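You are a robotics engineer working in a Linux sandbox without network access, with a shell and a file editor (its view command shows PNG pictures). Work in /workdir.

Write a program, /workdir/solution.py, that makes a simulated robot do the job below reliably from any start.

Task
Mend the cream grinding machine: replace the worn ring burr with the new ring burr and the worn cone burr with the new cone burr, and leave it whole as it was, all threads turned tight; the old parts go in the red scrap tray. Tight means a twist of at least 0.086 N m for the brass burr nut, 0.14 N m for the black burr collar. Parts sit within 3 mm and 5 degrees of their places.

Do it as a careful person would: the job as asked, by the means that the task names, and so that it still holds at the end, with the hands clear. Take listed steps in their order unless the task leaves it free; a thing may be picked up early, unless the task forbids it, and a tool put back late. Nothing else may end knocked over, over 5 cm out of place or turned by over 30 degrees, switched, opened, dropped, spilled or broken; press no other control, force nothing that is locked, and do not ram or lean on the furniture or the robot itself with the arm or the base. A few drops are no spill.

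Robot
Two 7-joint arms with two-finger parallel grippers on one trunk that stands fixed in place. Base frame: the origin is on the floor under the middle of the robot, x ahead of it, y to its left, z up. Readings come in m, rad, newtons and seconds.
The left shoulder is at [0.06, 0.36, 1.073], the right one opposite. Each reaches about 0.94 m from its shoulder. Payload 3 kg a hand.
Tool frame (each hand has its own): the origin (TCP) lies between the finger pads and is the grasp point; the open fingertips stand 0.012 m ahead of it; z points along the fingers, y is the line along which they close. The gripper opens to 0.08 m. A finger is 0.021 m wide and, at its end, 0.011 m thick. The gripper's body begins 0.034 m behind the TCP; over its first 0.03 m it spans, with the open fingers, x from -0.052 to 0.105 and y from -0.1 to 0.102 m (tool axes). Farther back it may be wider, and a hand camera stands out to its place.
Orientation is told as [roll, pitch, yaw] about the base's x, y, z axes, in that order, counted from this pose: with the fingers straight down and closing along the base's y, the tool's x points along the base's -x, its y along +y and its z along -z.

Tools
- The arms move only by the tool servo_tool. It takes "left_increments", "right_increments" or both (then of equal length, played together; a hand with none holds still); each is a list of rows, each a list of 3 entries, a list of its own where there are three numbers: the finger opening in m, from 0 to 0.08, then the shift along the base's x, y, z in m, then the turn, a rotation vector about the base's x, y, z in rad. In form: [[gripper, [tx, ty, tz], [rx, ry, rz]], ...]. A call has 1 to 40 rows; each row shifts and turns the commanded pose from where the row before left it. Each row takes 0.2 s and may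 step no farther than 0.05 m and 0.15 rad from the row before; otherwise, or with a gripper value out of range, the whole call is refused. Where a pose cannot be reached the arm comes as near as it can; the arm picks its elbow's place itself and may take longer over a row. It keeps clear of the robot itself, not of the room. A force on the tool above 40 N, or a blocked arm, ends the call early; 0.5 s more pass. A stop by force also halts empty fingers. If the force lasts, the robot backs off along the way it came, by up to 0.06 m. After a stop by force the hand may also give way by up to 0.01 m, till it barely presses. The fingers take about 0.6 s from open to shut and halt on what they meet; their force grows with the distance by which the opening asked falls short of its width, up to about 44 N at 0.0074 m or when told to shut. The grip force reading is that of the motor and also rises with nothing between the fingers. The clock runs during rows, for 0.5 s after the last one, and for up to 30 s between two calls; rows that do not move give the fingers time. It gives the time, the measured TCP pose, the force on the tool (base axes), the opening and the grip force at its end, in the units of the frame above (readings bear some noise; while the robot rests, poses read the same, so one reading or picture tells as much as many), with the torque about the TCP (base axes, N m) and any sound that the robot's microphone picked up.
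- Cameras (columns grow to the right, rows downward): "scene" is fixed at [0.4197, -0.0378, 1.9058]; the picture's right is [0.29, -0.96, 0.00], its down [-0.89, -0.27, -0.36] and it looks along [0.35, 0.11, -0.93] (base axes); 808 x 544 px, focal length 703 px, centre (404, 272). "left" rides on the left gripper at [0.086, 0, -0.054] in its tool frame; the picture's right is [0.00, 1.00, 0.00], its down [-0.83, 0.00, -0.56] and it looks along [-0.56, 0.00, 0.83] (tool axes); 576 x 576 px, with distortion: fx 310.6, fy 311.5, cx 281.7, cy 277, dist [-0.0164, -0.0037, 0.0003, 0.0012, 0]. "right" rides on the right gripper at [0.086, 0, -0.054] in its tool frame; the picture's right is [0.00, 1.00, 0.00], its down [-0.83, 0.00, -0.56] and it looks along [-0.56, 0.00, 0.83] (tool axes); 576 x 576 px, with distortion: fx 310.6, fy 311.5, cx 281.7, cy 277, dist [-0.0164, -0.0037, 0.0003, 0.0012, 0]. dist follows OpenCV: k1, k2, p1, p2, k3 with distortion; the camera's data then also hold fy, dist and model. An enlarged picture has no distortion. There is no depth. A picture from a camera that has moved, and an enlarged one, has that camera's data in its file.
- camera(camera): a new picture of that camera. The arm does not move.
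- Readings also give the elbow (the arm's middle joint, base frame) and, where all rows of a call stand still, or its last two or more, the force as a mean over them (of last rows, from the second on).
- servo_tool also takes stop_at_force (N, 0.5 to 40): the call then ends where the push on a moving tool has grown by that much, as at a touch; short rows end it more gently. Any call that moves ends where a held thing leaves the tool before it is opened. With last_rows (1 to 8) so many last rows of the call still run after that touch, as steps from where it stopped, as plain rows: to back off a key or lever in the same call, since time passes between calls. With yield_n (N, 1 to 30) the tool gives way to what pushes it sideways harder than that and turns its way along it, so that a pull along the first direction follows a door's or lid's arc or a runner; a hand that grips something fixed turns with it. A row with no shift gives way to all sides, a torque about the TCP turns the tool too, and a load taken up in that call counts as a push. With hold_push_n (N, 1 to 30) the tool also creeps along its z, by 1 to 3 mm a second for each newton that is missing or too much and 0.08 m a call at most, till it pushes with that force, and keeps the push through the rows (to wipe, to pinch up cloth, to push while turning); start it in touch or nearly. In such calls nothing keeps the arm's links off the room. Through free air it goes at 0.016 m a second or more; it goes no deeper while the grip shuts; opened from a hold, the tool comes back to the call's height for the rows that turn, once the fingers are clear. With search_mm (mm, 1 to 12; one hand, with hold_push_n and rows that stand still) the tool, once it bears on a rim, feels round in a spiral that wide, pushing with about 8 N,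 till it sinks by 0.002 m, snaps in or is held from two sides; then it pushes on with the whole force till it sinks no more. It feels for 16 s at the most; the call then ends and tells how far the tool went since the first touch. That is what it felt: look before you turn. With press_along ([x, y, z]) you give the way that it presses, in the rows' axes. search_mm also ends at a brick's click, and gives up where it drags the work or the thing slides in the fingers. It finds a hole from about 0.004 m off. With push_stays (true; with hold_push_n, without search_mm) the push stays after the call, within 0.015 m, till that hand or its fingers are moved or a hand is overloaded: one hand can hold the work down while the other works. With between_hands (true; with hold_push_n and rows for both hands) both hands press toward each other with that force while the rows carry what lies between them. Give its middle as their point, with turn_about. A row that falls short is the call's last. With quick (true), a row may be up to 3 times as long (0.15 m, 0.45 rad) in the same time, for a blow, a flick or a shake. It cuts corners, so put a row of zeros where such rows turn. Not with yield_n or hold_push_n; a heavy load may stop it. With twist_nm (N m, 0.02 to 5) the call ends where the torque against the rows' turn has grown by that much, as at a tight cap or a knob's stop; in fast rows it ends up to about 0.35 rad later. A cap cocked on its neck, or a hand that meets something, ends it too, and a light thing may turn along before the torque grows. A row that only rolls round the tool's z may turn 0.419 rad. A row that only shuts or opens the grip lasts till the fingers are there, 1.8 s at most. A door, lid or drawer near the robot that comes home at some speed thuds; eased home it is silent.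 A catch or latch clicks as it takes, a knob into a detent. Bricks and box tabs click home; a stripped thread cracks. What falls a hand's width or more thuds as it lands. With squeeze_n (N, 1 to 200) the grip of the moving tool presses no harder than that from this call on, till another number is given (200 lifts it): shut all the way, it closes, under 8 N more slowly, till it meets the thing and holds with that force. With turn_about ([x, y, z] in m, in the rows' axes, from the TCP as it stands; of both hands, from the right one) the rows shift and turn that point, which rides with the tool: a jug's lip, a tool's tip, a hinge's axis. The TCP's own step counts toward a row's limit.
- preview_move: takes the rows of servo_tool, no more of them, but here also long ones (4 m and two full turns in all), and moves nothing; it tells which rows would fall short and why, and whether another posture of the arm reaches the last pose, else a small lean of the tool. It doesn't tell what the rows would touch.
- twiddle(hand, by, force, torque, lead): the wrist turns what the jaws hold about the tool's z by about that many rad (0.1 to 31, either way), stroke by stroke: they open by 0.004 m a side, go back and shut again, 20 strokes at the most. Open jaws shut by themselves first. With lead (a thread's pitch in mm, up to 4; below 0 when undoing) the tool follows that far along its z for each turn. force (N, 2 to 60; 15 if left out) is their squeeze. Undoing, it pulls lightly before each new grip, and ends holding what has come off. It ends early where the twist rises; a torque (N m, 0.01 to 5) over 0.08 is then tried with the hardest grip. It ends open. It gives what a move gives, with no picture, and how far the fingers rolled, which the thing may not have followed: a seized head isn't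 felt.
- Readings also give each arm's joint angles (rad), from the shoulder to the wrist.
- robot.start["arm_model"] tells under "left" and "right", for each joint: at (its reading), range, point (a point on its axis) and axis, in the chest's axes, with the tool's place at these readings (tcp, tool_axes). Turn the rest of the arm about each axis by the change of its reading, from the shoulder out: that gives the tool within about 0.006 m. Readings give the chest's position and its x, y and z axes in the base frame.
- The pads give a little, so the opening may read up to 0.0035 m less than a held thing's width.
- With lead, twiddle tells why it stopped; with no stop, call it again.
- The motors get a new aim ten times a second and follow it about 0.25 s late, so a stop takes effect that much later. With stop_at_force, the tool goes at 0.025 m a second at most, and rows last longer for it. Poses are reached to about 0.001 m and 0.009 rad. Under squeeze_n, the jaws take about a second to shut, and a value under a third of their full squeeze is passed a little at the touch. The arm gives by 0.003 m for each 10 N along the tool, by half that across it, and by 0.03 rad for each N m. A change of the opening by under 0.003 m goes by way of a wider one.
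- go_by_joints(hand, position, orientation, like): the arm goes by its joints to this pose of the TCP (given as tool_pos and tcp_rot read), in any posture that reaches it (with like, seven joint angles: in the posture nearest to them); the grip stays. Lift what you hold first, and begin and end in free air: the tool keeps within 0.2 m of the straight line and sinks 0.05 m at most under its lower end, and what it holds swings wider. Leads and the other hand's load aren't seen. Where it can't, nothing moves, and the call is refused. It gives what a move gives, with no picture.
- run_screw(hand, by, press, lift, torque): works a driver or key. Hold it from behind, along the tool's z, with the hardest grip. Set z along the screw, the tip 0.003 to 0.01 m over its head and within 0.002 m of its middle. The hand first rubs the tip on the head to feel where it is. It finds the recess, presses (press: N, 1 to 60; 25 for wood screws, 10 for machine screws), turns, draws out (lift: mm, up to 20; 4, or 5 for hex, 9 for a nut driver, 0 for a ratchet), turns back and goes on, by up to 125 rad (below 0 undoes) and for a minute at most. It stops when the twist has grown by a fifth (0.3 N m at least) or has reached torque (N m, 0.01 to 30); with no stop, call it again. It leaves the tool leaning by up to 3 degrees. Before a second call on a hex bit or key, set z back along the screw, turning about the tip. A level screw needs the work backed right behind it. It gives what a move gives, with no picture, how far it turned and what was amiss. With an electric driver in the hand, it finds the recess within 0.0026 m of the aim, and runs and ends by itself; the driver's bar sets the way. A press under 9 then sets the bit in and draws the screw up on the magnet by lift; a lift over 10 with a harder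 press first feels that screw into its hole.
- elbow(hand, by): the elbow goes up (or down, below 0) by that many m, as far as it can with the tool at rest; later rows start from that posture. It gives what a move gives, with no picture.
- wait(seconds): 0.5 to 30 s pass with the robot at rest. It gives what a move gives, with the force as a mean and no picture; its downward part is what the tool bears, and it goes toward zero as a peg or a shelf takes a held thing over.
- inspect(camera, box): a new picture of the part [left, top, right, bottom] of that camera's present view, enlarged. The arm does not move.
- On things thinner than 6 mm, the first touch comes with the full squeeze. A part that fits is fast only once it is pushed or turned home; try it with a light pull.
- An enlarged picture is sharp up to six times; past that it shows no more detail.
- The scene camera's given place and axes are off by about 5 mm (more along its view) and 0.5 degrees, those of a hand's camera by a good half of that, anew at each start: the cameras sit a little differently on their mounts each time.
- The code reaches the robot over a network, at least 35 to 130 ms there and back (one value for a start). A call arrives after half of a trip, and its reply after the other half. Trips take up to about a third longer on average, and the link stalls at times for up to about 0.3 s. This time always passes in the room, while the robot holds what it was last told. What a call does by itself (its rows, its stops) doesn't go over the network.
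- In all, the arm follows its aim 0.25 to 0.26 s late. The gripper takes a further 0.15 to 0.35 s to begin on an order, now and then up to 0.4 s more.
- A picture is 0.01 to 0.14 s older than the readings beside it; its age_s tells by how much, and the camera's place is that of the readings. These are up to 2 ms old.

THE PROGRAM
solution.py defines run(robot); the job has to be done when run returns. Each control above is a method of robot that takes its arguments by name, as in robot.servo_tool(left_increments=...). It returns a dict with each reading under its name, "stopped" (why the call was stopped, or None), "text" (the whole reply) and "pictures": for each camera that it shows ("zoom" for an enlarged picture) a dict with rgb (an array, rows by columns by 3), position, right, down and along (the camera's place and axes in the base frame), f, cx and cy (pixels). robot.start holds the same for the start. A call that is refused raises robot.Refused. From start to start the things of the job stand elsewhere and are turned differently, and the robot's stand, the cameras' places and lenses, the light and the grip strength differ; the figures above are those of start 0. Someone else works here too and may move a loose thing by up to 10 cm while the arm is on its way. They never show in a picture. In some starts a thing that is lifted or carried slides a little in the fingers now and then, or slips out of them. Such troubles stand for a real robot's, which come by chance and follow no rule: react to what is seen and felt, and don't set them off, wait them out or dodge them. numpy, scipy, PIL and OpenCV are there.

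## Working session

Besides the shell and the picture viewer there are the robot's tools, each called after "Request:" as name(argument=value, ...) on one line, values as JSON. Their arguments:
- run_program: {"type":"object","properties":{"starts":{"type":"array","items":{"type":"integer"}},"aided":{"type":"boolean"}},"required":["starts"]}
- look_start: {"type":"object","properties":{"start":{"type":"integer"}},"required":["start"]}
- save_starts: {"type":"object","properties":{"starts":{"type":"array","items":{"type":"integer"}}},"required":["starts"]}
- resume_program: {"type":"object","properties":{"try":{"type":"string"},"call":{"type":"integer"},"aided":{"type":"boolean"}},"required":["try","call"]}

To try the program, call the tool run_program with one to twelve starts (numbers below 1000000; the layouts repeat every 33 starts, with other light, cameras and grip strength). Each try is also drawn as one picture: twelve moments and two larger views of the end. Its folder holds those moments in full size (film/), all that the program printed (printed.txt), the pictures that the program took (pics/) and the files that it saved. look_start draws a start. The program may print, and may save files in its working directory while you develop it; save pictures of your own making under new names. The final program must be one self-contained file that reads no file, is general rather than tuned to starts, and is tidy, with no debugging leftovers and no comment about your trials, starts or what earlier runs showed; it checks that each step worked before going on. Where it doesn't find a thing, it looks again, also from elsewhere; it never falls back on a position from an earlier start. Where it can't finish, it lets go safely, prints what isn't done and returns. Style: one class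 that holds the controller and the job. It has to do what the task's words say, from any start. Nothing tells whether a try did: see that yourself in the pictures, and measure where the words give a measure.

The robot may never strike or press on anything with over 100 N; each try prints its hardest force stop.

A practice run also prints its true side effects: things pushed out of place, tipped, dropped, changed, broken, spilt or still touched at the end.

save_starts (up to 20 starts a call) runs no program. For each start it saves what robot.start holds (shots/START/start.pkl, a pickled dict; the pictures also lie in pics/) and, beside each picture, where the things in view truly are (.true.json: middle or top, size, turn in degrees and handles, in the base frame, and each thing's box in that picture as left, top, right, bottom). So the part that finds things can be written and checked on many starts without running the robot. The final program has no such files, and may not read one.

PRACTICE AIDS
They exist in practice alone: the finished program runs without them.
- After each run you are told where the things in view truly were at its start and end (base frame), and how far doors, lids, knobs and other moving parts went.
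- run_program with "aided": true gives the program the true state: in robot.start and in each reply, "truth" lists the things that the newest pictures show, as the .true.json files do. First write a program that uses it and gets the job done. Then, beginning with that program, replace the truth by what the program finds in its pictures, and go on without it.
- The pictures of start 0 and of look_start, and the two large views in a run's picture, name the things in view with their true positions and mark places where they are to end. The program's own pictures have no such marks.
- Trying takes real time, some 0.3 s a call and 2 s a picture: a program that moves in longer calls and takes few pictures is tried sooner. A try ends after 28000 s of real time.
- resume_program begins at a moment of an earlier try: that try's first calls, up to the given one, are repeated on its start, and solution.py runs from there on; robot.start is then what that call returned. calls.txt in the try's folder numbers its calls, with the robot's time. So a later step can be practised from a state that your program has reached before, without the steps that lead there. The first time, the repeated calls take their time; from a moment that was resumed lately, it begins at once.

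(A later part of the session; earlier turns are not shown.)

```bash
cd /workdir && cat src/10_motion.py src/20_plan.py
```

```text
    # ------------------------------------------------------------------ moving

    def azimuth(self, hand, place):
        offset = np.asarray(place)[..., :2] - self.shoulder[hand][:2]
        return np.arctan2(offset[..., 1], offset[..., 0])

    def measured(self, hand):
        """The hand's pose as read, with the yaw unwrapped by the last joint."""
        pose = np.r_[self.now[hand + "_tool_pos"], self.now[hand + "_tcp_rot"]]
        last_joint = self.now[hand + "_joint angles"][6]
        rough = self.azimuth(hand, pose) + (last_joint if hand == "left" else -last_joint)
        pose[5] += 2 * np.pi * np.round((rough - pose[5]) / (2 * np.pi))
        return pose

    def servo(self, hand, poses, **options):
        """Play one row for each pose. Returns why the arm stopped short, or None."""
        for first in range(0, len(poses), 40):
            way = np.array([self.aim[hand], *poses[first:first + 40]])
            shifts = np.diff(np.round(way[:, :3], 4), axis=0)
            turns = (rotation(way[1:]) * rotation(way[:-1]).inv()).as_rotvec()
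            rows = [[self.opening[hand], np.round(s, 4).tolist(), np.round(t, 5).tolist()]
                    for s, t in zip(shifts, turns)]
            reply = self.robot.servo_tool(**{hand + "_increments": rows}, **options)
            self.now.update(reply)
            stop = reply["stopped"] or ("out of reach" if "out of reach" in reply["text"] else None)
            if not stop:
                self.aim[hand] = way[-1]
                continue
            here = self.measured(hand)
            line = way[-1] - way[0]
            if "row's line" in stop and np.any(line[:3]):
                here = way[0] + line * ((here - way[0])[:3] @ line[:3]) / (line[:3] @ line[:3])
            self.aim[hand] = here
            return stop
        return None

    def travel(self, hand, goals, speed=0.2, turn=0.14, settle=1, **options):
        """Go straight from goal to goal, then stand still for some rows."""
        poses, at = [], self.aim[hand]
        for goal in np.atleast_2d(goals):
            change = goal - at
            rows = max(np.linalg.norm(change[:3]) / (speed * ROW_TIME),
                       np.linalg.norm(change[3:]) / turn)
            rows = int(np.ceil(rows - 1e-6))
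            poses += [at + change * (k + 1) / rows for k in range(rows)]
            at = goal
        return self.servo(hand, poses + [at] * settle, **options)

    def feel(self, hand, height, force=3.0, speed=0.012):
        """Go up or down by this height. True if the hand met something on the way."""
        goal = raised(self.aim[hand], height)
        return self.travel(hand, goal, speed, settle=0, stop_at_force=force) is not None

    def home_in(self, hand, goal, tolerance=0.0005):
        """Steer the measured pose onto the goal in spite of the friction in the joints."""
        self.travel(hand, goal, speed=0.08, settle=2)
        for gain in (0.8, 0.6, 0.6, 0.5):
            error = goal - self.measured(hand)
            if np.linalg.norm(error[:2]) < tolerance and np.abs(error[2:5]).max() < 0.008 \
                    and abs(error[2]) < 0.001:
                break
            self.travel(hand, self.aim[hand] + gain * error)

    def set_fingers(self, hand, opening, **options):
        self.opening[hand] = float(np.clip(opening, 0.0, 0.08))
        self.servo(hand, [self.aim[hand]], **options)
        return self.now[hand + "_width"]

    def grip(self, hand, name, squeeze=30):
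        """Shut the fingers. True if what they hold is as wide as the part."""
        self.set_fingers(hand, 0.0, squeeze_n=squeeze)
        for _ in range(3):
            if self.now[hand + "_grasp_force"] > 0.6 * min(squeeze, 30):
                break
            self.servo(hand, [self.aim[hand]] * 2)
        return self.holds(hand, name)

    def holds(self, hand, name):
        return abs(self.now[hand + "_width"] - shape_of(name)["width"]) < 0.004

    def release(self, hand):
        if self.held[hand] == "hopper":
            self.hopper_yaw += self.aim[hand][5]
        self.held[hand] = None
        self.set_fingers(hand, self.now[hand + "_width"] + 0.012)

    def force(self, hand):
        """The mean force on the resting tool."""
        self.servo(hand, [self.aim[hand]] * 3)
        return np.array(self.now[hand + "_mean force"])

    def feel_round(self, hand, width):
        """Press the held part down lightly and feel for the way in."""
        self.servo(hand, [self.aim[hand]] * 2, hold_push_n=8, search_mm=width)
        self.aim[hand] = self.measured(hand)

    # ------------------------------------------------------------------ room and reach

    def wrist(self, hand, poses):
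        """Where the wrist is when it is turned towards the shoulder."""
        along = tool_axes(poses)[..., 2]
        flange = poses[..., :3] - WRIST_BACK * along
        inward = self.shoulder[hand] - flange
        inward -= along * np.sum(inward * along, -1, keepdims=True)
        return flange + WRIST_SIDE * inward / np.linalg.norm(inward, axis=-1, keepdims=True)

    def reach(self, hand, poses):
        """How much arm length is to spare in each pose."""
        return ARM_LENGTH - np.linalg.norm(self.wrist(hand, poses) - self.shoulder[hand], axis=-1)

    def within_reach(self, hand, pose):
        """The pose, drawn towards the shoulder as far as needed."""
        pose = np.array(pose)
        inward = self.shoulder[hand][:2] - pose[:2]
        while self.reach(hand, pose) < 0.003:
            pose[:2] += 0.002 * inward / np.linalg.norm(inward)
        return pose

    def fitters(self):
        """The hands that can work straight over the shaft."""
        poses = np.array([[*raised(self.machine, height), 0, 0, 0] for height in (0.13, 0.225)])
        return [hand for hand in HANDS if self.reach(hand, poses).min() > 0.004]

    def turns_of(self, hand, place, count=23):
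        return self.azimuth(hand, place) + np.linspace(*YAW_RANGE[hand], count)

    @staticmethod
    def hand_points(poses, opening):
        """Points on the fingers and on the rest of the hand, for each pose."""
        def shell(xs, ys, zs):
            grid = np.array(list(itertools.product(xs, ys, zs)))
            rim = np.isin(grid[:, 0], (xs[0], xs[-1])) | np.isin(grid[:, 1], (ys[0], ys[-1]))
            return grid[rim | (grid[:, 2] == zs[-1])]
        fingers = [(x, side * (opening / 2 + thick * part), z)
                   for z, thick in ((FINGER_TIP, 0.011), (-0.008, 0.017), (-0.022, 0.027))
                   for x in (-0.0105, 0.0, 0.0105) for side in (-1, 1) for part in (0, 1)]
        across = np.linspace(-0.102, 0.102, 11)
        body = np.vstack([shell(np.linspace(-0.052, 0.04, 5), across, [-0.06, -0.034]),
                          shell([-0.056, 0.0, 0.056], across[::2], [-0.15, -0.12, -0.09]),
                          shell([0.06, 0.083, 0.106], [-0.025, 0.0, 0.025], [-0.1, -0.07, -0.034])])
        axes = np.swapaxes(tool_axes(poses), 1, 2)
        return [poses[:, None, :3] + np.array(points) @ axes for points in (fingers, body)]

    def ground(self, points):
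        """The height of the table, the board, the tray's floor or the machine at each point."""
        level = np.full(np.shape(points)[:-1], self.machine[2])
        if self.board is not None:
            level[~within(points, self.board, self.board_yaw, BOARD_HALF)] -= BOARD_THICKNESS
        if self.tray is not None:
            level[within(points, self.tray, self.tray_yaw, TRAY_HALF)] = self.tray[2] + TRAY_FLOOR
        for middle, halves, yaw, _, top in self.machine_boxes()[1::-1]:
            level[within(points, middle, yaw, halves)] = top
        return level

    def machine_boxes(self):
        return [(self.machine + turned(self.machine_yaw) @ ((a + b) / 2, (c + d) / 2, 0),
                 ((b - a) / 2, (d - c) / 2), self.machine_yaw, 0, self.machine[2] + top)
                for a, b, c, d, top in MACHINE_BOXES]

    def obstacles(self, without=()):
        """Upright rounded boxes: middle, half sizes, yaw, rounding and top."""
        found = self.machine_boxes()
        found += [(self.machine, (0, 0), 0, radius, self.machine[2] + top)
                  for radius, top in ((0.028, 0.122), (0.004, 0.149))]
        parts = {name: (raised(self.machine, shape_of(name)["seat"]), UP) for name in self.fitted}
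        parts.update({name: (foot, UP) for name, foot in self.perched.items()}, **self.loose)
        for name, (foot, axis) in parts.items():
            if name not in without:
                shape = shape_of(name)
                found += [(end, (0, 0), 0, shape["radius"], end[2] + shape["radius"] * np.hypot(*axis[:2]))
                          for end in (foot, foot + axis * shape["height"])]
        if self.tray is not None:
            for k, side in itertools.product((0, 1), (-1, 1)):
                halves, offset = np.array(TRAY_HALF), np.zeros(3)
                offset[k], halves[k] = side * (halves[k] - 0.002), 0.002
                found.append((self.tray + turned(self.tray_yaw) @ offset, halves, self.tray_yaw, 0,
                              self.tray[2] + TRAY_HEIGHT))
        found += [(point, (0, 0), 0, 0.035, point[2]) for point in self.blocked]
        behind_board = self.machine + turned(self.machine_yaw) @ (0.72, 0, 0)
        return found + [(behind_board, (0.5, 2.0), self.machine_yaw, 0, self.machine[2] + 0.26)]

    @staticmethod
    def distance(points, obstacles):
        """Signed distance from each point to the nearest obstacle."""
        nearest = np.full(points.shape[:-1], np.inf)
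        for middle, halves, yaw, rounding, top in obstacles:
            outside = np.abs((points - middle) @ turned(yaw))[..., :2] - halves
            flat = np.hypot(*np.moveaxis(np.maximum(outside, 0), -1, 0)) - rounding \
                + np.minimum(outside.max(-1), 0)
            above = points[..., 2] - top
            nearest = np.minimum(nearest, np.hypot(np.maximum(flat, 0), np.maximum(above, 0))
                                 + np.minimum(np.maximum(flat, above), 0))
        return nearest

    def room(self, hand, poses, opening, target=None, load=None):
        """The least gap between the arm (with its load) and the things round it, for each pose.

        The hand may touch the target."""
        poses = np.atleast_2d(poses)
        fingers, body = self.hand_points(poses, opening)
        others = self.obstacles(without=(target, load))
        gaps = [self.distance(fingers, others).min(1), self.distance(body, others).min(1),
                body[..., 2].min(1) - self.machine[2]]
        wrist = self.wrist(hand, poses)[:, None]
        elbow = self.shoulder[hand] + (wrist - self.shoulder[hand]) * 0.4 + 0.04 * UP
        forearm = wrist + (elbow - wrist) * np.linspace(0, 0.6, 5)[:, None]
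        gaps.append(self.distance(forearm, others).min(1) - 0.075)
        if load:
            shape = shape_of(load)
            angles = np.linspace(0, 2 * np.pi, 12, endpoint=False)
            rim = np.c_[np.cos(angles), np.sin(angles), 0 * angles] * shape["radius"]
            rim = np.vstack([rim, [0, 0, 0]]) - shape["grip"] * UP
            gaps.append(self.distance(poses[:, None, :3] + rim, others).min(1))
        return np.min(gaps, 0)

    def poses_at(self, hand, place, opening, tilts=UPRIGHT):
        """Poses with the TCP at this place, or as much higher as the tilt asks for."""
        poses = np.array([[*place, *tilt, yaw] for tilt in tilts for yaw in self.turns_of(hand, place)])
        poses[:, 2] += np.abs(np.sin(poses[:, 3:5])) @ (opening / 2, 0.007)
        return poses

    def handiest(self, hand, poses, opening, target=None, load=None, cost=None):
        """The best of the poses: (merit, pose), or None if none will do."""
        if cost is None:
            cost = np.abs(poses[:, 3:5]) @ (0.05, 0.03) + 0.004 * poses[:, 3:5].any(1)
        spare = np.minimum(self.reach(hand, poses), self.reach(hand, raised(poses, 0.06)))
        poses, cost, spare = (each[spare > 0.004] for each in (poses, cost, spare))
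        if not len(poses):
            return None
        room = self.room(hand, poses, opening, target, load)
        merit = np.minimum(room, 0.018) + 0.3 * np.minimum(spare, 0.015) - cost \
            - 0.0006 * np.abs(poses[:, 5] - self.azimuth(hand, poses))
        merit[room < 0.003] = -np.inf
        best = np.argmax(merit)
        return (merit[best], poses[best]) if np.isfinite(merit[best]) else None

    def pick_pose(self, hand, name):
        """How the hand can best get at a loose part: (merit, pose), or None."""
        shape = shape_of(name)
        foot, axis = self.loose[name]
        opening = shape["width"] + 0.02
        if lean_of(axis) > 0.1:
            return self.righting_pose(hand, name)
        for tilts in (UPRIGHT, PITCHED, LEANING):
            poses = self.poses_at(hand, raised(foot, shape["grip"]), opening, tilts)
            option = self.handiest(hand, poses, opening, target=name)
            if option and option[0] > (0.009 if tilts is UPRIGHT else 0.0):
                break
        return option

    def righting_pose(self, hand, name):
        """How to grip a part that leans or lies, so that a turn about the closing line rights it."""
        shape = shape_of(name)
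        foot, axis = self.loose[name]
        opening = shape["width"] + 0.02
        low, high = self.turns_of(hand, foot, 2)
        poses, askew = [], []
        for half_turns in range(-3, 4):
            yaw = np.arctan2(axis[1], axis[0]) + np.pi * half_turns
            lean = lean_of(axis) * (-1) ** half_turns
            for pitch in (np.clip(lean, -0.8, 0.8), *np.linspace(-0.8, 0.8, 17)):
                if low < yaw < high:
                    poses.append([0, 0, 0, 0, pitch, yaw])
                    askew.append(lean - pitch)
        poses, askew = np.array(poses), np.array(askew)
        poses[:, :3] = foot + (shape["grip"] - 0.006) * axis - 0.006 * tool_axes(poses)[..., 2]
        tips = self.hand_points(poses, opening)[0]
        lift = np.maximum(np.max(self.ground(tips) + 0.002 - tips[..., 2], 1), 0)
        poses[:, 2] += lift
        remains = np.abs(askew + np.clip(-askew, *LOW_PITCH_RANGE))
        return self.handiest(hand, poses, opening, target=name,
                             cost=0.015 * np.abs(askew) + 0.004 * (askew != 0) + 0.03 * remains + lift)

    def righting_pitches(self, hand):
        """Pitches of the tool at which the held part can be set down, the best first."""
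        axis = self.in_hand[hand][1]
        askew = np.arctan2(-axis[0], -axis[2])
        if abs(askew) < 0.1:
            return [0.0, -0.15, 0.15]
        best = np.clip(-askew, *LOW_PITCH_RANGE)
        return [best, best + 0.2 * np.sign(askew), best - 0.2 * np.sign(askew)]

    def bare_board(self, name, gap):
        """Places on the board at which a part stands this far from all else."""
        radius = shape_of(name)["radius"]
        halves = np.array(BOARD_HALF) - radius - 0.01
        spots = self.board + lattice((*halves, 0.0), 0.012) @ turned(self.board_yaw).T
        spots = spots[~within(spots, self.tray, self.tray_yaw, TRAY_HALF)]
        gaps = self.distance(raised(spots, 0.005), self.obstacles(without=(name,))) - radius
        return spots[gaps > gap], gaps[gaps > gap]

    def spot_merits(self, name, takers):
        """Places to set a part down at, and how well each keeps it out of the way."""
        shape = shape_of(name)
        spots, gaps = self.bare_board(name, 0.012)
        merit = np.minimum(gaps, 0.075) - 0.1 * np.linalg.norm(spots - self.machine, axis=1)
        for other, (foot, _) in self.loose.items():
            if other == name or (self.in_tray(other) and name != "hopper"):
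                continue
            wanted = 0.17 if "hopper" in (name, other) else 0.1
            merit -= 0.5 * np.maximum(wanted - np.linalg.norm(spots - foot, axis=1), 0)
            options = [option for option in (self.pick_pose(h, other) for h in HANDS) if option]
            if options and not self.in_tray(other):
                pose = max(options, key=lambda option: option[0])[1]
                points = np.hstack(self.hand_points(pose[None], 0.08))[0]
                points = points[points[:, 2] < self.machine[2] + shape["height"] + 0.01]
                near = np.linalg.norm(spots[:, None, :2] - points[:, :2], axis=2).min(1, initial=1)
                merit[near < shape["radius"] + 0.015] -= 0.1
        tcp = np.c_[raised(spots, shape["grip"]), np.zeros((len(spots), 3))]
        spare = {hand: self.reach(hand, tcp) for hand in HANDS}
        if len(self.fitters()) == 1 and name in OLD_BUILD and name in NEW_BUILD:
            merit -= np.maximum(np.minimum(*spare.values()) + 0.04, 0)  # where burrs change hands
        merit[np.max([spare[hand] for hand in takers], 0) < 0.012] -= 1.0
        return spots, merit

    def free_spot(self, hand, name, takers):
        """The pose in which to set the held part down so that one of the takers can fetch it."""
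        shape = shape_of(name)
        opening = shape["width"] + 0.02
        spots, merit = self.spot_merits(name, takers)
        options = []
        for rank, pitch in enumerate(self.righting_pitches(hand)):
            found = 0
            for k in np.argsort(-merit):
                place = raised(spots[k], shape["grip"])
                here = self.handiest(hand, self.poses_at(hand, place, opening, [(0.0, pitch)]),
                                     opening, target=name)
                if here is None:
                    continue
                later = [self.handiest(h, self.poses_at(h, place, opening), opening, target=name)
                         for h in takers]
                later = max([option[0] for option in later if option], default=-0.25)
                options.append((merit[k] + 2 * (here[0] + later) - 0.1 * (rank > 0), here[1]))
                found += 1 if later > -0.25 else 0.1
                if found >= 12:
                    break
            if options and max(option[0] for option in options) > -0.1:
                break
        return max(options, key=lambda option: option[0])[1] if options else None

    def tray_pose(self, hand, name):
        """The pose in which to set a worn part into the tray, or None if there is none."""
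        shape = shape_of(name)
        opening = shape["width"] + 0.012
        pitch = self.righting_pitches(hand)[0]
        first = not any(self.in_tray(other) for other in self.loose)
        options = []
        for spot in lattice((0.019, 0.037, 0.0), 0.009):
            place = raised(self.tray + turned(self.tray_yaw) @ spot, TRAY_FLOOR + shape["grip"])
            poses = self.poses_at(hand, place, opening, [(r, p + pitch) for r, p in SLIGHT])
            option = self.handiest(hand, poses, opening, load=name)
            if option:
                options.append((option[0] + first * abs(spot[1]), option[1]))
        return max(options, key=lambda option: option[0])[1] if options else None

    def in_tray(self, name):
        if name not in self.loose:
            return False
        foot, axis = self.loose[name]
        middle = foot + axis * shape_of(name)["height"] / 2
        return within(middle, self.tray, self.tray_yaw, np.array(TRAY_HALF) - 0.012)

    def go(self, hand, goal, target=None):
        """Rise as high as needed, cross over and sink to the goal. False if that was cut short."""
        other = HANDS[hand == "left"]
        if np.linalg.norm(self.aim[other][:3] - self.rest[other][:3]) > 0.02 \
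                and goal is not self.rest[hand]:
            self.go(other, self.rest[other])
        start, load = self.aim[hand], self.held[hand]
        share = np.linspace(0, 1, 25)[:, None]
        opening = max(self.opening[hand], self.now[hand + "_width"])
        at_ends = self.room(hand, np.array([start, goal]), opening, target, load)
        for level in np.arange(min(start[2], goal[2]), self.machine[2] + 0.45, 0.01):
            ends = np.array([start, goal])
            ends[:, 2] = np.maximum(ends[:, 2], level)
            ends = np.array([self.within_reach(hand, end) for end in ends])
            way = ends[0] + share * (ends[1] - ends[0])
            progress = share[:, 0] * np.linalg.norm((ends[1] - ends[0]) * [1, 1, 0, 0.1, 0.1, 0.1])
            needed = np.minimum(at_ends[0] + 0.3 * progress, at_ends[1] + 0.3 * progress[::-1])
            if np.all(self.room(hand, way, opening, target, load) >= np.minimum(needed - 0.001, 0.018)):
                break
        if load is None:
            return self.travel(hand, [*ends, goal], speed=0.22, settle=2) is None
        stop = self.travel(hand, ends, speed=0.15, settle=0) or self.travel(hand, goal, 0.06, settle=2)
        return stop is None and self.holds(hand, load)
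```

```bash
cd /workdir && cat src/30_see.py
```

```text
    # ------------------------------------------------------------------ seeing

    def view(self, camera, reply):
        """The picture in a reply. A hand's camera is placed by the reading of that hand."""
        self.now.update(reply)
        picture = dict(reply["pictures"].get("zoom") or reply["pictures"][camera])
        if camera in HANDS:
            picture["position"] = self.lens_at(camera, self.measured(camera))["eye"]
        return dict(prepared(picture, *self.mount_error[camera]), camera=camera)

    def picture(self, camera):
        return self.view(camera, self.robot.camera(camera=camera))

    def lens_at(self, hand, pose):
        """The hand's camera as it stands in this pose."""
        place, axes = self.mount[hand]
        return dict(self.lens[hand], eye=pose[:3] + tool_axes(pose) @ place,
                    axes=axes @ tool_axes(pose).T)

    def close_up(self, camera, middle, radius):
        """An enlarged picture of a ball round a point, or of what lies nearest to it."""
        lens = self.lens_at(camera, self.measured(camera)) if camera in HANDS else self.lens[camera]
        rows, columns = lens["rgb"].shape[:2]
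        pixel = project(lens, middle)
        half = np.clip(lens["f"] * radius / abs((middle - lens["eye"]) @ lens["axes"][2]), 48, 270)
        x, y = np.clip([pixel.real, pixel.imag], half, [columns - half, rows - half])
        box = [int(edge) for edge in (x - half, y - half, x + half, y + half)]
        return self.view(camera, self.robot.inspect(camera=camera, box=box))

    def view_pose(self, hand, point, distance, pitch, yaw, aside=0.0):
        """The pose in which the camera has the point ahead of it, or this angle aside."""
        pose = np.array([0, 0, 0, 0, pitch, yaw], float)
        lens = self.lens_at(hand, pose)
        pose[:3] = point - lens["eye"] - distance * np.array([np.sin(aside), 0, np.cos(aside)]) @ lens["axes"]
        return pose

    def in_sight(self, eye, point, without=()):
        """Whether nothing stands between the eye and a point."""
        way = point + (eye - point) * np.linspace(0, 0.6, 40)[:, None]
        return self.distance(way, self.obstacles(without)[:-1]).min() > 0

    def look_over(self, hand, point, distance):
        """Take the hand to where it has a free view of the point. False if it can't."""
        poses = np.array([self.view_pose(hand, point, distance, pitch, self.azimuth(hand, point) + yaw)
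                          for yaw in (0, -0.9, 0.9, -1.7, 1.7, sum(YAW_RANGE[hand]) * 2)
                          for pitch in (0.3, 0.55)])
        fit = (self.reach(hand, poses) > 0.005) & (self.room(hand, poses, 0.08) > 0.03)
        for pose in poses[fit]:
            if self.in_sight(self.lens_at(hand, pose)["eye"], raised(point, 0.03)):
                self.opening[hand] = 0.08
                return self.go(hand, pose)
        return False

    def find_machine(self):
        """Get a first idea of where the machine stands."""
        stack = stack_of(("collar", "hopper"))
        for attempt, level in enumerate((0.75, 0.75, 0.72, 0.78)):
            sightings = [(*sweep(self.picture(camera), stack, np.array([0.72, 0, level]), (0.25, 0.45)),
                          camera) for camera in self.lens]
            for _, foot, camera in sorted(sightings, key=lambda sighting: -sighting[0]):
                view = self.close_up(camera, raised(foot, 0.16), 0.09)
                foot, _, seen = locate(view, stack, foot, UP, (0.005, 0.008, 0.001))
                if seen > 0.6:
                    self.machine = foot
                    return
            for hand, side in zip(HANDS, (1, -1)):
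                pose = [0.5, side * (0.22 + 0.04 * attempt), 1.2, 0, 0, -side * 0.25 * (attempt + 1)]
                self.travel(hand, np.array(pose), settle=2)
        raise RuntimeError("the machine is nowhere to be seen")

    def calibration_poses(self, hand, point, count):
        """Poses from which a look at the point tells most about the camera's mount."""
        poses = np.array([self.view_pose(hand, point, *view) for view in itertools.product(
            (0.17, 0.25), (-0.3, 0.0, 0.4), self.azimuth(hand, point) + np.linspace(-1.8, 1.8, 7),
            (-0.3, 0.0, 0.3))])
        poses = poses[(self.reach(hand, poses) > 0.01) & (self.room(hand, poses, 0.08) > 0.025)]
        gains = []
        for pose in poses:
            lens = self.lens_at(hand, pose)
            seen = lens["axes"] @ (point - lens["eye"])
            slope = np.hstack([lens["axes"], np.eye(3), 2 * np.cross(np.eye(3), seen)])
            slope *= np.array([[1.0], [1.0], [0.15]]) / seen[2]
            gains.append(slope.T @ slope)
        known, chosen = np.eye(9) * 0.02, []
        for _ in range(count):
            k = int(np.argmin([np.trace(np.linalg.inv(known + gain)) for gain in gains]))
            known, gains[k] = known + gains[k], 0 * gains[k]
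            chosen.append(poses[k])
        return chosen

    def calibrate(self, hand):
        """Look at the hopper from many sides. Puts the camera right; gives the machine's foot."""
        stack = stack_of(("collar", "hopper"))
        foot, sightings = self.machine, []
        poses = self.calibration_poses(hand, raised(foot, 0.18), 10)
        overview = self.view_pose(hand, raised(foot, 0.17), 0.3, 0.0, self.azimuth(hand, foot))
        for pose in [overview, *sorted(poses[:6], key=lambda pose: pose[5]), *poses[6:]]:
            if pose is not overview:
                pose[:3] += foot - self.machine
            self.go(hand, self.within_reach(hand, pose))
            doubt = 0.002 if sightings else 0.01
            view = self.close_up(hand, raised(foot, 0.17), 0.06 + 2.5 * doubt)
            found, _, seen = locate(view, stack, foot, UP, (doubt, doubt, 0.0001))
            if seen > 0.6:
                foot, _, _ = locate(view, stack, found, UP, (0.003, 0.003, 0.0001))
                sightings.append((view, raised(foot, 0.17)))
            if len(sightings) == 7:
                middle, *self.mount_error[hand] = mount_error(sightings)
                return raised(middle, -0.17)
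        raise RuntimeError(f"the {hand} camera does not make out the machine")

    def survey(self):
        """Find the machine, the board, the tray and the new burrs."""
        self.find_machine()
        feet, views = [], []
        for hand, side in zip(HANDS, (1, -1)):
            feet.append(self.calibrate(hand))
            self.machine = np.mean(feet, 0)
            pose = self.view_pose(hand, self.machine + [0.02, 0.17 * side, 0], 0.4, 0.3, 0.0)
            self.go(hand, self.within_reach(hand, pose))
            views.append(self.picture(hand))
        body = np.vstack([rectangle(0.049, 0.049, 0.111), rectangle(0.07, 0.0525, 0.012, -0.018)])
        self.machine_yaw = fit_flat(views, body, self.machine, (0, 0), np.radians(range(-180, 180, 4)))[1]
        self.board, self.board_yaw, seen = fit_flat(
            views, rectangle(*BOARD_HALF, 0.0), self.machine, (0.08, 0.12),
            self.machine_yaw + np.linspace(-0.1, 0.1, 9))
        if seen < 0.5:
            raise RuntimeError("the board cannot be made out")
        for view in views:
            pixels = project(view, self.board + lattice((0.12, 0.3, 0.0), 0.01) @ turned(self.board_yaw).T)
            colours = sample(view["rgb"], pixels[in_picture(view, pixels)])[0]
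            self.board_tint[view["camera"]] = np.median(tint(colours), 0)
        if not any(self.spot_tray(view) for view in views[::-1]):
            self.take_stock()
        for name in ("new ring", "new cone"):
            self.search(name)

    def take_stock(self):
        """See anew where the tray and the loose parts are."""
        if not any(self.spot_tray(self.picture(hand)) for hand in self.viewpoints(self.tray)):
            raise RuntimeError("the scrap tray is nowhere to be seen")
        for name, (foot, _) in list(self.loose.items()):
            self.search(name, foot)
        self.blocked = []

    def spot_tray(self, view):
        """Look for the red tray in a picture. True if it is there."""
        red = (tint(view["rgb"]) - self.board_tint[view["camera"]])[..., 1] > 0.45
        _, _, sizes, middles = cv2.connectedComponentsWithStats(red.astype(np.uint8))
        for k in 1 + np.argsort(-sizes[1:, cv2.CC_STAT_AREA])[:2]:
            guess = raised(on_level(view, complex(*middles[k]), self.machine[2] + 0.015), -0.015)
            rim = rectangle(*np.array(TRAY_HALF) - 0.0015, TRAY_HEIGHT)
            middle, yaw, seen = fit_flat([view], rim, guess, (0.03, 0.03), np.radians(range(-90, 90, 4)))
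            if seen > 0.45:
                self.tray, self.tray_yaw = middle, yaw
                return True
        return False

    def likeness(self, view, name):
        """For each pixel, how like the part's its colour is."""
        mean, spread = TINTS[name.split()[0]]
        apart = (tint(view["rgb"]) - self.board_tint[view["camera"]] - mean) / spread
        return np.exp(-0.5 * np.sum(apart ** 2, -1)).astype(np.float32)

    def has_colour(self, view, name, foot, axis):
        """Whether the picture has the part's colour where it would show the part."""
        mask = covered(view, surface(name, foot, axis))
        return mask.any() and self.likeness(view, name)[mask].mean() > 0.08

    def look_at(self, hand, name, foot, axis, doubt):
        """Look closely for a loose part near this place. True if it is there."""
        shape, piece = shape_of(name), [(kind_of(name), 0.0)]
        middle = foot + axis * shape["height"] / 2
        view = self.close_up(hand, middle, np.hypot(shape["radius"], shape["height"] / 2) + 3 * doubt)
        found = locate(view, piece, foot, axis, (doubt, 0.002, 0.05))
        expected = np.linalg.norm(found[0] - foot) < 0.003 and name in self.loose
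        if found[2] < 0.8 and self.has_colour(view, name, foot, axis):
            other = locate_any_way_up(view, kind_of(name), middle, doubt)
            if other[2] > max(found[2] + 0.08, 0.65) and self.has_colour(view, name, *other[:2]):
                found = other
        foot, axis, seen = found
        if seen < (0.45 if expected else 0.65) or not self.has_colour(view, name, foot, axis):
            return False
        if kind_of(name) == "ring" and axis[2] < 0:
            foot, axis = foot + axis * shape["height"], -axis
        if lean_of(axis) < 0.1 and abs(foot[2] - self.ground(foot)) < 0.005:
            foot[2] = self.ground(foot)
            foot, axis = locate(view, piece, foot, UP, (0.002, 0.0005, 0.001))[0], UP
        self.loose[name] = (foot, axis)
        return True

    def spot_part(self, hand, name):
        """Look for a loose part anywhere in the hand's view. True if it is there."""
        shape = shape_of(name)
        view = self.picture(hand)
        halves = np.array(BOARD_HALF) + (0.12, 0.2)
        spots = self.board + lattice((*halves, 0.0), 0.002) @ turned(self.board_yaw).T
        spots[:, 2] = self.ground(spots)
        pixels = project(view, raised(spots, shape["height"] / 2)).reshape(2 * int(halves[0] / 0.002) + 1, -1)
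        others = self.obstacles(without=(name,))[:-1]
        ranked = []
        for k, score in blobs(sample(self.likeness(view, name), pixels), shape["radius"] / 0.002)[:25]:
            middle = raised(spots[k], shape["height"] / 2)
            if self.distance(middle, others) > 0.004 and self.in_sight(view["eye"], middle, (name,)):
                marks = placed_outline(view, [(kind_of(name), 0.0)], spots[k], UP)
                shifts = lattice((0.009, 0.009, 0.0), 0.0015)
                fit = match(view, marks, shifts, 1.2)
                ranked.append((score + fit.max(), spots[k] + 0.5 * shifts[np.argmax(fit)]))
        ranked.sort(key=lambda pair: -pair[0])
        return any(self.look_at(hand, name, foot, UP, 0.006) for _, foot in ranked[:3])

    def viewpoints(self, near=None):
        """Take a hand to one good view after another, and give that hand each time."""
        looks = [] if near is None else [(near, 0.3)]
        looks += [(self.board + turned(self.board_yaw) @ (x, y, 0), distance) for x, y, distance in (
            (0, 0.17, 0.38), (0, -0.17, 0.38), (0.1, 0, 0.3), (-0.14, 0, 0.3), (0.08, 0.1, 0.26),
            (-0.05, 0.1, 0.26), (0, -0.1, 0.26), (0, 0.36, 0.32), (0, -0.36, 0.32))]
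        for point, distance in looks:
            for hand in sorted(HANDS, key=lambda h: np.linalg.norm(self.shoulder[h] - point)):
                if self.look_over(hand, point, distance):
                    yield hand
                    break

    def search(self, name, near=None):
        """Look everywhere for a part, first where it was last."""
        last = self.loose.pop(name, None)
        for hand in self.viewpoints(near):
            if (last and self.look_at(hand, name, *last, 0.004)) or self.spot_part(hand, name):
                return
            last = None
        raise RuntimeError(f"the {name} is nowhere to be seen")

    def look_at_machine(self, hand, name, doubt=0.0015, aside=0.0):
        """A close picture of the machine's top, from over a part that is or may be on it."""
        shape = shape_of(name)
        top = shape["seat"] + shape["height"]
        pose = np.r_[raised(self.machine, max(top, 0.15) + 0.035 + 4 * doubt), 0, 0,
                     self.azimuth(hand, self.machine) + aside]
        self.set_fingers(hand, 0.08)
        self.go(hand, self.within_reach(hand, pose))
        half = (max(top, 0.165) - 0.112) / 2
        return self.close_up(hand, raised(self.machine, 0.112 + half), half + 0.02 + 3 * doubt)

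    def place_machine(self, hand):
        """Measure the machine's place anew. True if it shows the parts that it is thought to."""
        pieces = stack_of(self.fitted[3:]) or BARE_MACHINE + stack_of(self.fitted)
        for doubt, aside in ((0.0015, 0.0), (0.005, 0.8), (0.035, -0.8), (0.0015, 0.4)):
            view = self.look_at_machine(hand, (self.fitted or ["cone"])[-1], doubt, aside)
            foot, _, seen = locate(view, pieces, self.machine, UP, (doubt, 0.0003, 0.0001))
            if seen > 0.6:
                self.machine = np.r_[foot[:2], self.machine[2]]
                if doubt < 0.01:
                    return True
        print("the machine is hard to make out")
        return False

    def find_on_machine(self, hand, name, secured=False):
        """Look whether a part is on the machine. If it is home and was secured, it is fitted."""
        shape, piece = shape_of(name), [(kind_of(name), 0.0)]
        view = self.look_at_machine(hand, name)
        home = raised(self.machine, shape["seat"])
        sightings = []
        for lift in np.arange(0, shape["clear"] - shape["seat"], 0.008):
            below = [(kind, seat - shape["seat"] - lift)
                     for kind, seat in BARE_MACHINE + stack_of(self.fitted)]
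            found = locate(view, piece, raised(home, lift), UP,
                           (0.002, 0.003, 0.09) if lift else (0.001, 0.002, 0.04), below)
            if found[0][2] > home[2] - 0.003 and self.has_colour(view, name, *found[:2]):
                sightings.append(found)
                if found[2] > 0.8:
                    break
        foot, axis, seen = max(sightings, key=lambda found: found[2], default=(home, UP, 0.0))
        self.perched.pop(name, None)
        if seen < 0.58:
            return self.look_at(hand, name, raised(self.machine, 0.115), UP, 0.018)
        if secured and np.linalg.norm(foot - home) < 0.002 and lean_of(axis) < 0.06:
            self.fitted.append(name)
        else:
            self.perched[name] = foot
        return True

    def look_in_hand(self, hand, name):
        """Measure how the held part sits in the fingers. Gives its foot and its axis."""
        shape, piece = shape_of(name), [(kind_of(name), 0.0)]
        pose = self.measured(hand)
        axes = tool_axes(pose)
        foot, axis = pose[:3] + axes @ self.in_hand[hand][0], axes @ self.in_hand[hand][1]
        middle = foot + axis * shape["height"] / 2
        view = self.close_up(hand, middle, np.hypot(shape["radius"], shape["height"] / 2) + 0.012)
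        found = locate(view, piece, foot, axis, (0.002, 0.003, 0.05))
        if found[2] < 0.7:
            found = max(found, locate(view, piece, foot, axis, (0.004, 0.005, 0.15)), key=lambda f: f[2])
        if found[2] > 0.55:
            foot, axis, _ = found
            self.in_hand[hand] = ((foot - pose[:3]) @ axes, axis @ axes)
        return foot, axis
```

```bash
cd /workdir && cat src/40_job.py src/90_dev.py
```

```text
    # ------------------------------------------------------------------ threads

    def roll(self, hand, angle, pitch, rate=0.35, **options):
        """Turn about the shaft (anticlockwise above 0) and follow the thread."""
        goal = self.aim[hand] + [0, 0, pitch * angle / (2 * np.pi), 0, 0, angle]
        return self.travel(hand, goal, turn=rate, **options)

    def regrip(self, hand, name, yaw, squeeze=30):
        """Let go of a threaded part, turn the hand back and grip again."""
        self.release(hand)
        self.travel(hand, np.r_[self.machine[:2], self.aim[hand][2], 0, 0, self.aim[hand][5]], settle=0)
        self.roll(hand, yaw - self.aim[hand][5], 0.0, rate=0.41)
        return self.grip(hand, name, squeeze)

    def comes_free(self, hand):
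        """Pull lightly. True if the part follows; otherwise the hand is back where it was."""
        before = self.aim[hand]
        if not self.feel(hand, 0.006, force=5.0, speed=0.008) and self.force(hand)[2] > -4.0:
            return True
        self.travel(hand, before, speed=0.02)
        return False

    def unscrew(self, hand, name):
        """Undo the gripped part. True once it is off its thread and still held."""
        shape = shape_of(name)
        low, high = self.turns_of(hand, self.machine, 2)
        self.roll(hand, 0.7, shape["pitch"], rate=0.1, settle=0)
        for _ in range(2 * shape["turns"] + 3):
            self.roll(hand, high - self.aim[hand][5], shape["pitch"])
            if not self.holds(hand, name):
                return False
            if self.comes_free(hand):
                return True
            if not self.regrip(hand, name, low):
                return False
        return False

    def screw_down(self, hand, name):
        """Run the gripped part, which rests on its thread, down and tighten it."""
        shape = shape_of(name)
        low, high = self.turns_of(hand, self.machine, 2)
        self.travel(hand, raised(self.aim[hand], -0.001), speed=0.005)
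        for stroke in range(2 * shape["turns"] + 3):
            stop = self.roll(hand, low - self.aim[hand][5], shape["pitch"], rate=0.3,
                             twist_nm=0.6 * shape["twists"][-1])
            if stroke == 0 and self.comes_free(hand):
                return False
            if not self.regrip(hand, name, high, 200 if stop else 30):
                return False
            if stop and self.tighten(hand, name):
                return True
        return False

    def tighten(self, hand, name):
        """Turn on slowly till the twist is there. True if it was felt on two fresh grips."""
        shape = shape_of(name)
        start = self.aim[hand][5]
        for twist in shape["twists"]:
            for _ in range(2):
                stop = self.roll(hand, -0.8, shape["pitch"], rate=0.03, twist_nm=twist)
                self.regrip(hand, name, start, 200)
                if "torque" not in (stop or ""):
                    break
            else:
                print(f"the {name} holds against a twist of {twist} N m")
                return True
        return False

    # ------------------------------------------------------------------ handling the parts

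    def take(self, hand, name, foot, axis):
        """Note that the hand has a part; the pads have centred it."""
        pose = self.measured(hand)
        foot, axis = np.array([foot - pose[:3], axis]) @ tool_axes(pose) * (1, 0, 1)
        self.held[hand], self.in_hand[hand] = name, (foot, axis / np.linalg.norm(axis))
        self.loose.pop(name, None)
        self.perched.pop(name, None)
        if name == "hopper":
            self.hopper_yaw -= pose[5]

    def let_go(self, hand, rise):
        """Open the fingers and draw the hand up."""
        self.release(hand)
        self.travel(hand, self.within_reach(hand, raised(self.aim[hand], rise)), speed=0.08, settle=2)

    def close_on(self, hand, name, pose, squeeze=30):
        """From over a part, feel down to this pose and grip. True if the fingers have it."""
        shape = shape_of(name)
        above = shape["height"] - shape["grip"] + FINGER_TIP + 0.012
        self.opening[hand] = min(shape["width"] + 0.02, 0.08)
        self.home_in(hand, raised(pose, above), 0.001)
        if not self.feel(hand, 0.002 - above, force=4.0, speed=0.025):
            self.home_in(hand, pose, 0.0008)
            if self.grip(hand, name, squeeze):
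                return True
            self.set_fingers(hand, shape["width"] + 0.02)
        self.travel(hand, self.within_reach(hand, raised(pose, 0.06)), speed=0.08, settle=2)
        return False

    def lift_off(self, hand, name):
        """Take the topmost part off the machine, so that it hangs in the hand above it."""
        shape = shape_of(name)
        threaded = "pitch" in shape
        if name in self.fitted:
            self.place_machine(hand)
            self.fitted.remove(name)
            self.perched[name] = raised(self.machine, shape["seat"])
        yaw = self.turns_of(hand, self.machine, 2)[0] if threaded else self.azimuth(hand, self.machine)
        pose = np.r_[raised(self.perched[name], shape["grip"]), 0, 0, yaw]
        self.set_fingers(hand, shape["width"] + 0.02)
        if not self.go(hand, self.within_reach(hand, raised(pose, 0.05))) \
                or not self.close_on(hand, name, pose, 200 if threaded else 30):
            return
        top = self.machine[2] + shape["clear"] + shape["grip"] + 0.012
        if (threaded and not self.unscrew(hand, name)) \
                or self.feel(hand, top - self.aim[hand][2], force=12.0, speed=0.025):
            self.set_fingers(hand, shape["width"] + 0.02)
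            self.feel(hand, top - self.aim[hand][2], force=12.0, speed=0.025)
            return
        self.take(hand, name, raised(self.measured(hand)[:3], -shape["grip"]), UP)

    def pick(self, hand, name):
        """Pick a loose part up, unless it is no longer where it was."""
        self.set_fingers(hand, max(shape_of(name)["width"] + 0.02, 0.05))
        for _ in range(3):
            option = self.pick_pose(hand, name)
            if option is None or not self.go(hand, raised(option[1], 0.06)):
                return
            foot, axis = self.loose[name]
            if not self.look_at(hand, name, foot, axis, 0.004):
                return
            moved = self.loose[name][0] - foot
            if np.linalg.norm(moved) < 0.005 and np.linalg.norm(self.loose[name][1] - axis) < 0.1:
                if self.close_on(hand, name, option[1] + np.r_[moved, 0, 0, 0]):
                    self.take(hand, name, *self.loose[name])
                    self.travel(hand, raised(self.aim[hand], 0.03), speed=0.06)
                return

    def set_down(self, hand, name, pose):
        """Lower the held part in this pose till it stands, and let go. True if it came to that."""
        if not self.go(hand, raised(pose, 0.04)):
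            return False
        foot, axis = self.look_in_hand(hand, name)
        shift = (pose[:3] - foot - axis * shape_of(name)["height"] / 2) * (1, 1, 0)
        drop = surface(name, foot, axis)[:, 2].min() - self.ground(pose[:3])
        self.travel(hand, self.within_reach(hand, self.aim[hand] + np.r_[shift, 0, 0, 0]), speed=0.06)
        start = self.measured(hand)[2]
        self.feel(hand, -drop - 0.012, speed=0.015)
        if not self.holds(hand, name):
            return False
        if start - self.measured(hand)[2] < drop - 0.008:
            print(f"something is in the way of the {name}")
            self.blocked.append(raised(self.aim[hand][:3], -FINGER_TIP))
            self.travel(hand, self.within_reach(hand, raised(self.aim[hand], 0.06)), speed=0.06)
            return False
        self.loose[name] = (np.r_[pose[:2], self.ground(pose[:3])], UP)
        self.let_go(hand, 0.06)
        return True

    def fit(self, hand, name):
        """Put the held part on the machine. It stays in the hand if it will not go on."""
        shape = shape_of(name)
        threaded = "pitch" in shape
        pose = np.r_[raised(self.machine, shape["clear"] + shape["grip"]), 0, 0,
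                     self.azimuth(hand, self.machine)]
        if self.righting_pitches(hand)[0] or not self.go(hand, raised(pose, 0.018)) \
                or lean_of(self.look_in_hand(hand, name)[1]) > 0.07:
            return
        yaws = self.turns_of(hand, self.machine, 100)
        if threaded:
            pose[5] = yaws[-1]
        elif name == "hopper":
            pose[5] = yaws[np.argmax(np.cos(yaws + self.hopper_yaw))]
        self.roll(hand, pose[5] - self.aim[hand][5], 0.0, rate=0.25)
        pose[:3] = raised(self.machine, shape["clear"]) - tool_axes(pose) @ self.in_hand[hand][0]
        self.home_in(hand, raised(pose, 0.002), 0.0004)
        home = pose[2] - shape["clear"] + shape["seat"] + shape.get("pitch", 0) * shape.get("turns", 0)
        for attempt in range(4):
            self.feel(hand, home - 0.008 - self.aim[hand][2], force=5.0)
            if self.holds(hand, name) and self.measured(hand)[2] > home + 0.002:
                home = self.measured(hand)[2] - self.look_in_hand(hand, name)[0][2] \
                    + self.machine[2] + shape["seat"] + shape.get("pitch", 0) * shape.get("turns", 0)
            short = self.measured(hand)[2] - home
            if not self.holds(hand, name) or short < 0.002 or attempt == 3:
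                break
            self.feel_round(hand, 3)
        if self.holds(hand, name) and short > 0.003:
            self.feel(hand, pose[2] + 0.015 - self.aim[hand][2], force=15.0, speed=0.025)
            if self.holds(hand, name) and self.measured(hand)[2] > pose[2]:
                return
        secured = not threaded or (self.holds(hand, name) and self.screw_down(hand, name))
        self.opening[hand] = shape["width"] + 0.012
        self.let_go(hand, 0.055)
        self.find_on_machine(hand, name, secured)

    def where(self, name):
        if name in self.fitted:
            return "machine"
        if name in self.perched:
            return "shaft"
        if name not in self.loose:
            return None
        if self.loose[name][0][2] > self.machine[2] + 0.09:
            return "housing"
        return "tray" if self.in_tray(name) else "board"

    def find(self, hand, name):
        """After an attempt to move a part, see where it is now."""
        if name in self.loose and self.look_at(hand, name, *self.loose[name], 0.004):
            return
        near = self.loose.pop(name)[0] if name in self.loose else self.measured(hand)[:3]
        if np.hypot(*(near - self.machine)[:2]) > 0.07 or not self.find_on_machine(hand, name):
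            self.search(name, np.r_[near[:2], self.ground(near)])

    def fetch(self, name, goal, takers):
        """Try to get a part into a hand, if possible that of a taker. Gives the hand."""
        if self.where(name) in ("machine", "shaft"):
            hand = self.fitters()[-1]
            self.lift_off(hand, name)
            return hand
        options = {hand: self.pick_pose(hand, name) for hand in HANDS}
        merits = {hand: option[0] + 0.01 * (hand in takers)
                  for hand, option in options.items() if option}
        if not merits:
            raise RuntimeError(f"neither hand can get at the {name}")
        hand = max(merits, key=merits.get)
        if goal == "machine" and hand in takers:
            self.place_machine(hand)
        self.pick(hand, name)
        return hand

    def put_down(self, hand, takers, scrap=False):
        """Set the held part into the tray if it is scrap and can be, or else on the board."""
        name = self.held[hand]
        for _ in range(4):
            if not self.holds(hand, name):
                print(f"the {name} slipped out of the {hand} hand")
                self.release(hand)
                return
            pose = self.tray_pose(hand, name) if scrap else None
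            pose = self.free_spot(hand, name, takers) if pose is None else pose
            if pose is not None and self.set_down(hand, name, pose):
                return
        raise RuntimeError(f"there is no room to set the {name} down")

    def bring(self, name, goal):
        """Get a part to the "board", the "tray" or the "machine", whatever happens on the way."""
        takers = ["right"] if goal == "tray" else self.fitters()
        for _ in range(10):
            if self.where(name) == goal:
                return
            hand = self.fetch(name, goal, takers)
            if self.held[hand] and goal == "machine" and hand in takers:
                self.fit(hand, name)
                if self.where(name):
                    continue
            if self.held[hand]:
                self.put_down(hand, takers, goal == "tray" and hand in takers)
            self.find(hand, name)
            if self.blocked:
                self.take_stock()
        if self.where(name) != goal:
            raise RuntimeError(f"the {name} did not get to the {goal}")

    def undone(self):
        goals = {"worn ring": "tray", "worn cone": "tray", **dict.fromkeys(NEW_BUILD, "machine")}
        return {name: goal for name, goal in goals.items() if self.where(name) != goal}

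    def mend(self):
        self.survey()
        if not self.fitters():
            raise RuntimeError("the machine is out of reach")
        for name in reversed(OLD_BUILD):
            self.bring(name, "tray" if name.startswith("worn") else "board")
        for name in NEW_BUILD:
            self.bring(name, "machine")
        self.take_stock()
        for name, goal in self.undone().items():
            self.bring(name, goal)

    def withdraw(self, hand):
        """Let go safely of what the hand may hold, and take it clear of the work."""
        try:
            if self.held[hand]:
                self.put_down(hand, [hand])
        except RuntimeError:
            self.feel(hand, self.machine[2] - self.aim[hand][2], speed=0.02)
        if self.opening[hand] == 0:
            self.let_go(hand, 0.06)
        self.go(hand, self.rest[hand])

    def run(self):
        try:
            self.mend()
        except (RuntimeError, self.robot.Refused) as trouble:
            print("stopped:", trouble)
        if self.machine is not None:
            for hand in sorted(HANDS, key=lambda hand: self.held[hand] is None):
                self.withdraw(hand)
        missing = [f"the {name} to the {goal}" for name, goal in self.undone().items()]
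        print("not done: " + ", ".join(missing) if missing else "the machine is mended")


import json, sys, traceback, builtins, time


class Spy:
    """Development only: logs every call."""
    def __init__(self, robot):
        self.r, self.start, self.Refused, self.job, self.n, self.pics = robot, robot.start, robot.Refused, None, 0, 0
        self.log = open("log.txt", "w")
        self.cpu = time.process_time()

    def say(self, *a):
        self.log.write(" ".join(str(x) for x in a) + "\n")
        self.log.flush()

    def __getattr__(self, method):
        def call(**k):
            spent = time.process_time() - self.cpu
            r = getattr(self.r, method)(**k)
            self.cpu = time.process_time()
            self.n += 1
            job = self.job
            frames = [f for f in traceback.extract_stack()[:-1] if f.name not in ("run", "<module>", "servo", "travel", "<genexpr>", "<listcomp>", "wrapped")]
            names = [f.name for f in frames]
            where = ">".join(names[names.index("bring") + 1:] if "bring" in names else names[-3:])
            cpu = f" cpu{spent:.1f}" if spent > 1.5 else ""
            if r.get("pictures"):
                job.now.update(r)
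                for cam, p in r["pictures"].items():
                    h = k.get("camera")
                    meta = {a: (b.tolist() if hasattr(b, "tolist") else b) for a, b in p.items() if a != "rgb"}
                    rec = dict(k=self.pics, call=self.n, tag=where, hand=h, kind=cam, meta=meta, truth=r.get("truth"),
                               pose=job.measured(h).tolist() if h != "scene" else None, width=job.now.get(str(h) + "_width"),
                               build=list(job.fitted), held=dict(job.held), mount=np.array(job.mount_error[h]).tolist(),
                               machine=None if job.machine is None else job.machine.tolist(), tint=job.board_tint[h].tolist() if h in job.board_tint else None)
                    with open("index.jsonl", "a") as f:
                        f.write(json.dumps(rec) + "\n")
                    self.pics += 1
                    self.truth = r.get("truth") or []
                    self.say(f"  #{self.n} PIC {self.pics - 1} {h} {cam} {where}{cpu}")
            elif method == "servo_tool":
                h = "left" if "left_increments" in k else "right"
                rows = k[h + "_increments"]
                goal = job.aim[h][:3] + np.sum([x[1] for x in rows], 0)
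                opts = {a: b for a, b in k.items() if "increments" not in a}
                extra = [l for l in r["text"].split("\n") if not l.startswith(("time", "left_", "right_", "chest", "left joints", "right joints", "stops so far"))]
                err = np.round((np.array(r[h + "_tool_pos"]) - goal) * 1000, 1).tolist()
                self.say(f"  #{self.n} {r['time']} {where} {h[0]} n{len(rows)} p{r[h + '_tool_pos']} e{err} r{r[h + '_tcp_rot']} F{r.get(h + '_mean force') or r[h + '_ft_force']} T{r[h + '_torque'][2]} w{r[h + '_width']} g{r[h + '_grasp_force']} {opts or ''} {' | '.join(e[:260] for e in extra)}{cpu}")
            return r
        return call


def run(robot):
    global print, locate
    spy = Spy(robot)
    job = BurrChange(spy)
    spy.job = job
    np.set_printoptions(precision=4, suppress=True, linewidth=200)

    def print(*a):
        builtins.print(*a)
        spy.say("SAY", *a)
    plain = locate

    def locate(view, pieces, foot, axis, spread, hiding=()):
        found = plain(view, pieces, foot, axis, spread, hiding)
        if sys._getframe(1).f_code.co_name not in ("<listcomp>",):
            true = [(t["name"], t["centre"], t["foot_top_z"][0], t["tilt"]) for t in getattr(spy, "truth", []) if "foot_top_z" in t and pieces[-1][0] in t["name"] and "lid" not in t["name"] and np.hypot(*(t["centre"][:2] - found[0][:2])) < 0.05]
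            spy.say("      locate", [p[0] for p in pieces], spread, "foot", found[0], "moved", np.round((found[0] - foot) * 1000, 1), "lean", round(np.degrees(lean_of(found[1])), 1), "seen", round(found[2], 2), true or "")
        return found

    def trace(name):
        inner = getattr(job, name)

        def wrapped(*a, **k):
            if name in ("bring", "fit", "pick", "lift_off", "search", "set_down"):
                spy.say("BEGIN", name, *a)
            out = inner(*a, **k)
            if name not in ("bring", "fit", "pick", "lift_off", "set_down"):
                spy.say("    ->", name, [x for x in a if isinstance(x, str)], out, *([job.machine, job.machine_yaw, job.board, job.board_yaw, job.tray, job.tray_yaw, job.loose, job.mount_error] if name == "survey" else []))
            return out
        setattr(job, name, wrapped)
    for name in "bring fit pick lift_off search set_down look_at spot_part spot_tray has_colour find_on_machine survey calibrate place_machine".split():
        trace(name)
    try:
        job.run()
    except Exception:
        print(traceback.format_exc())
```

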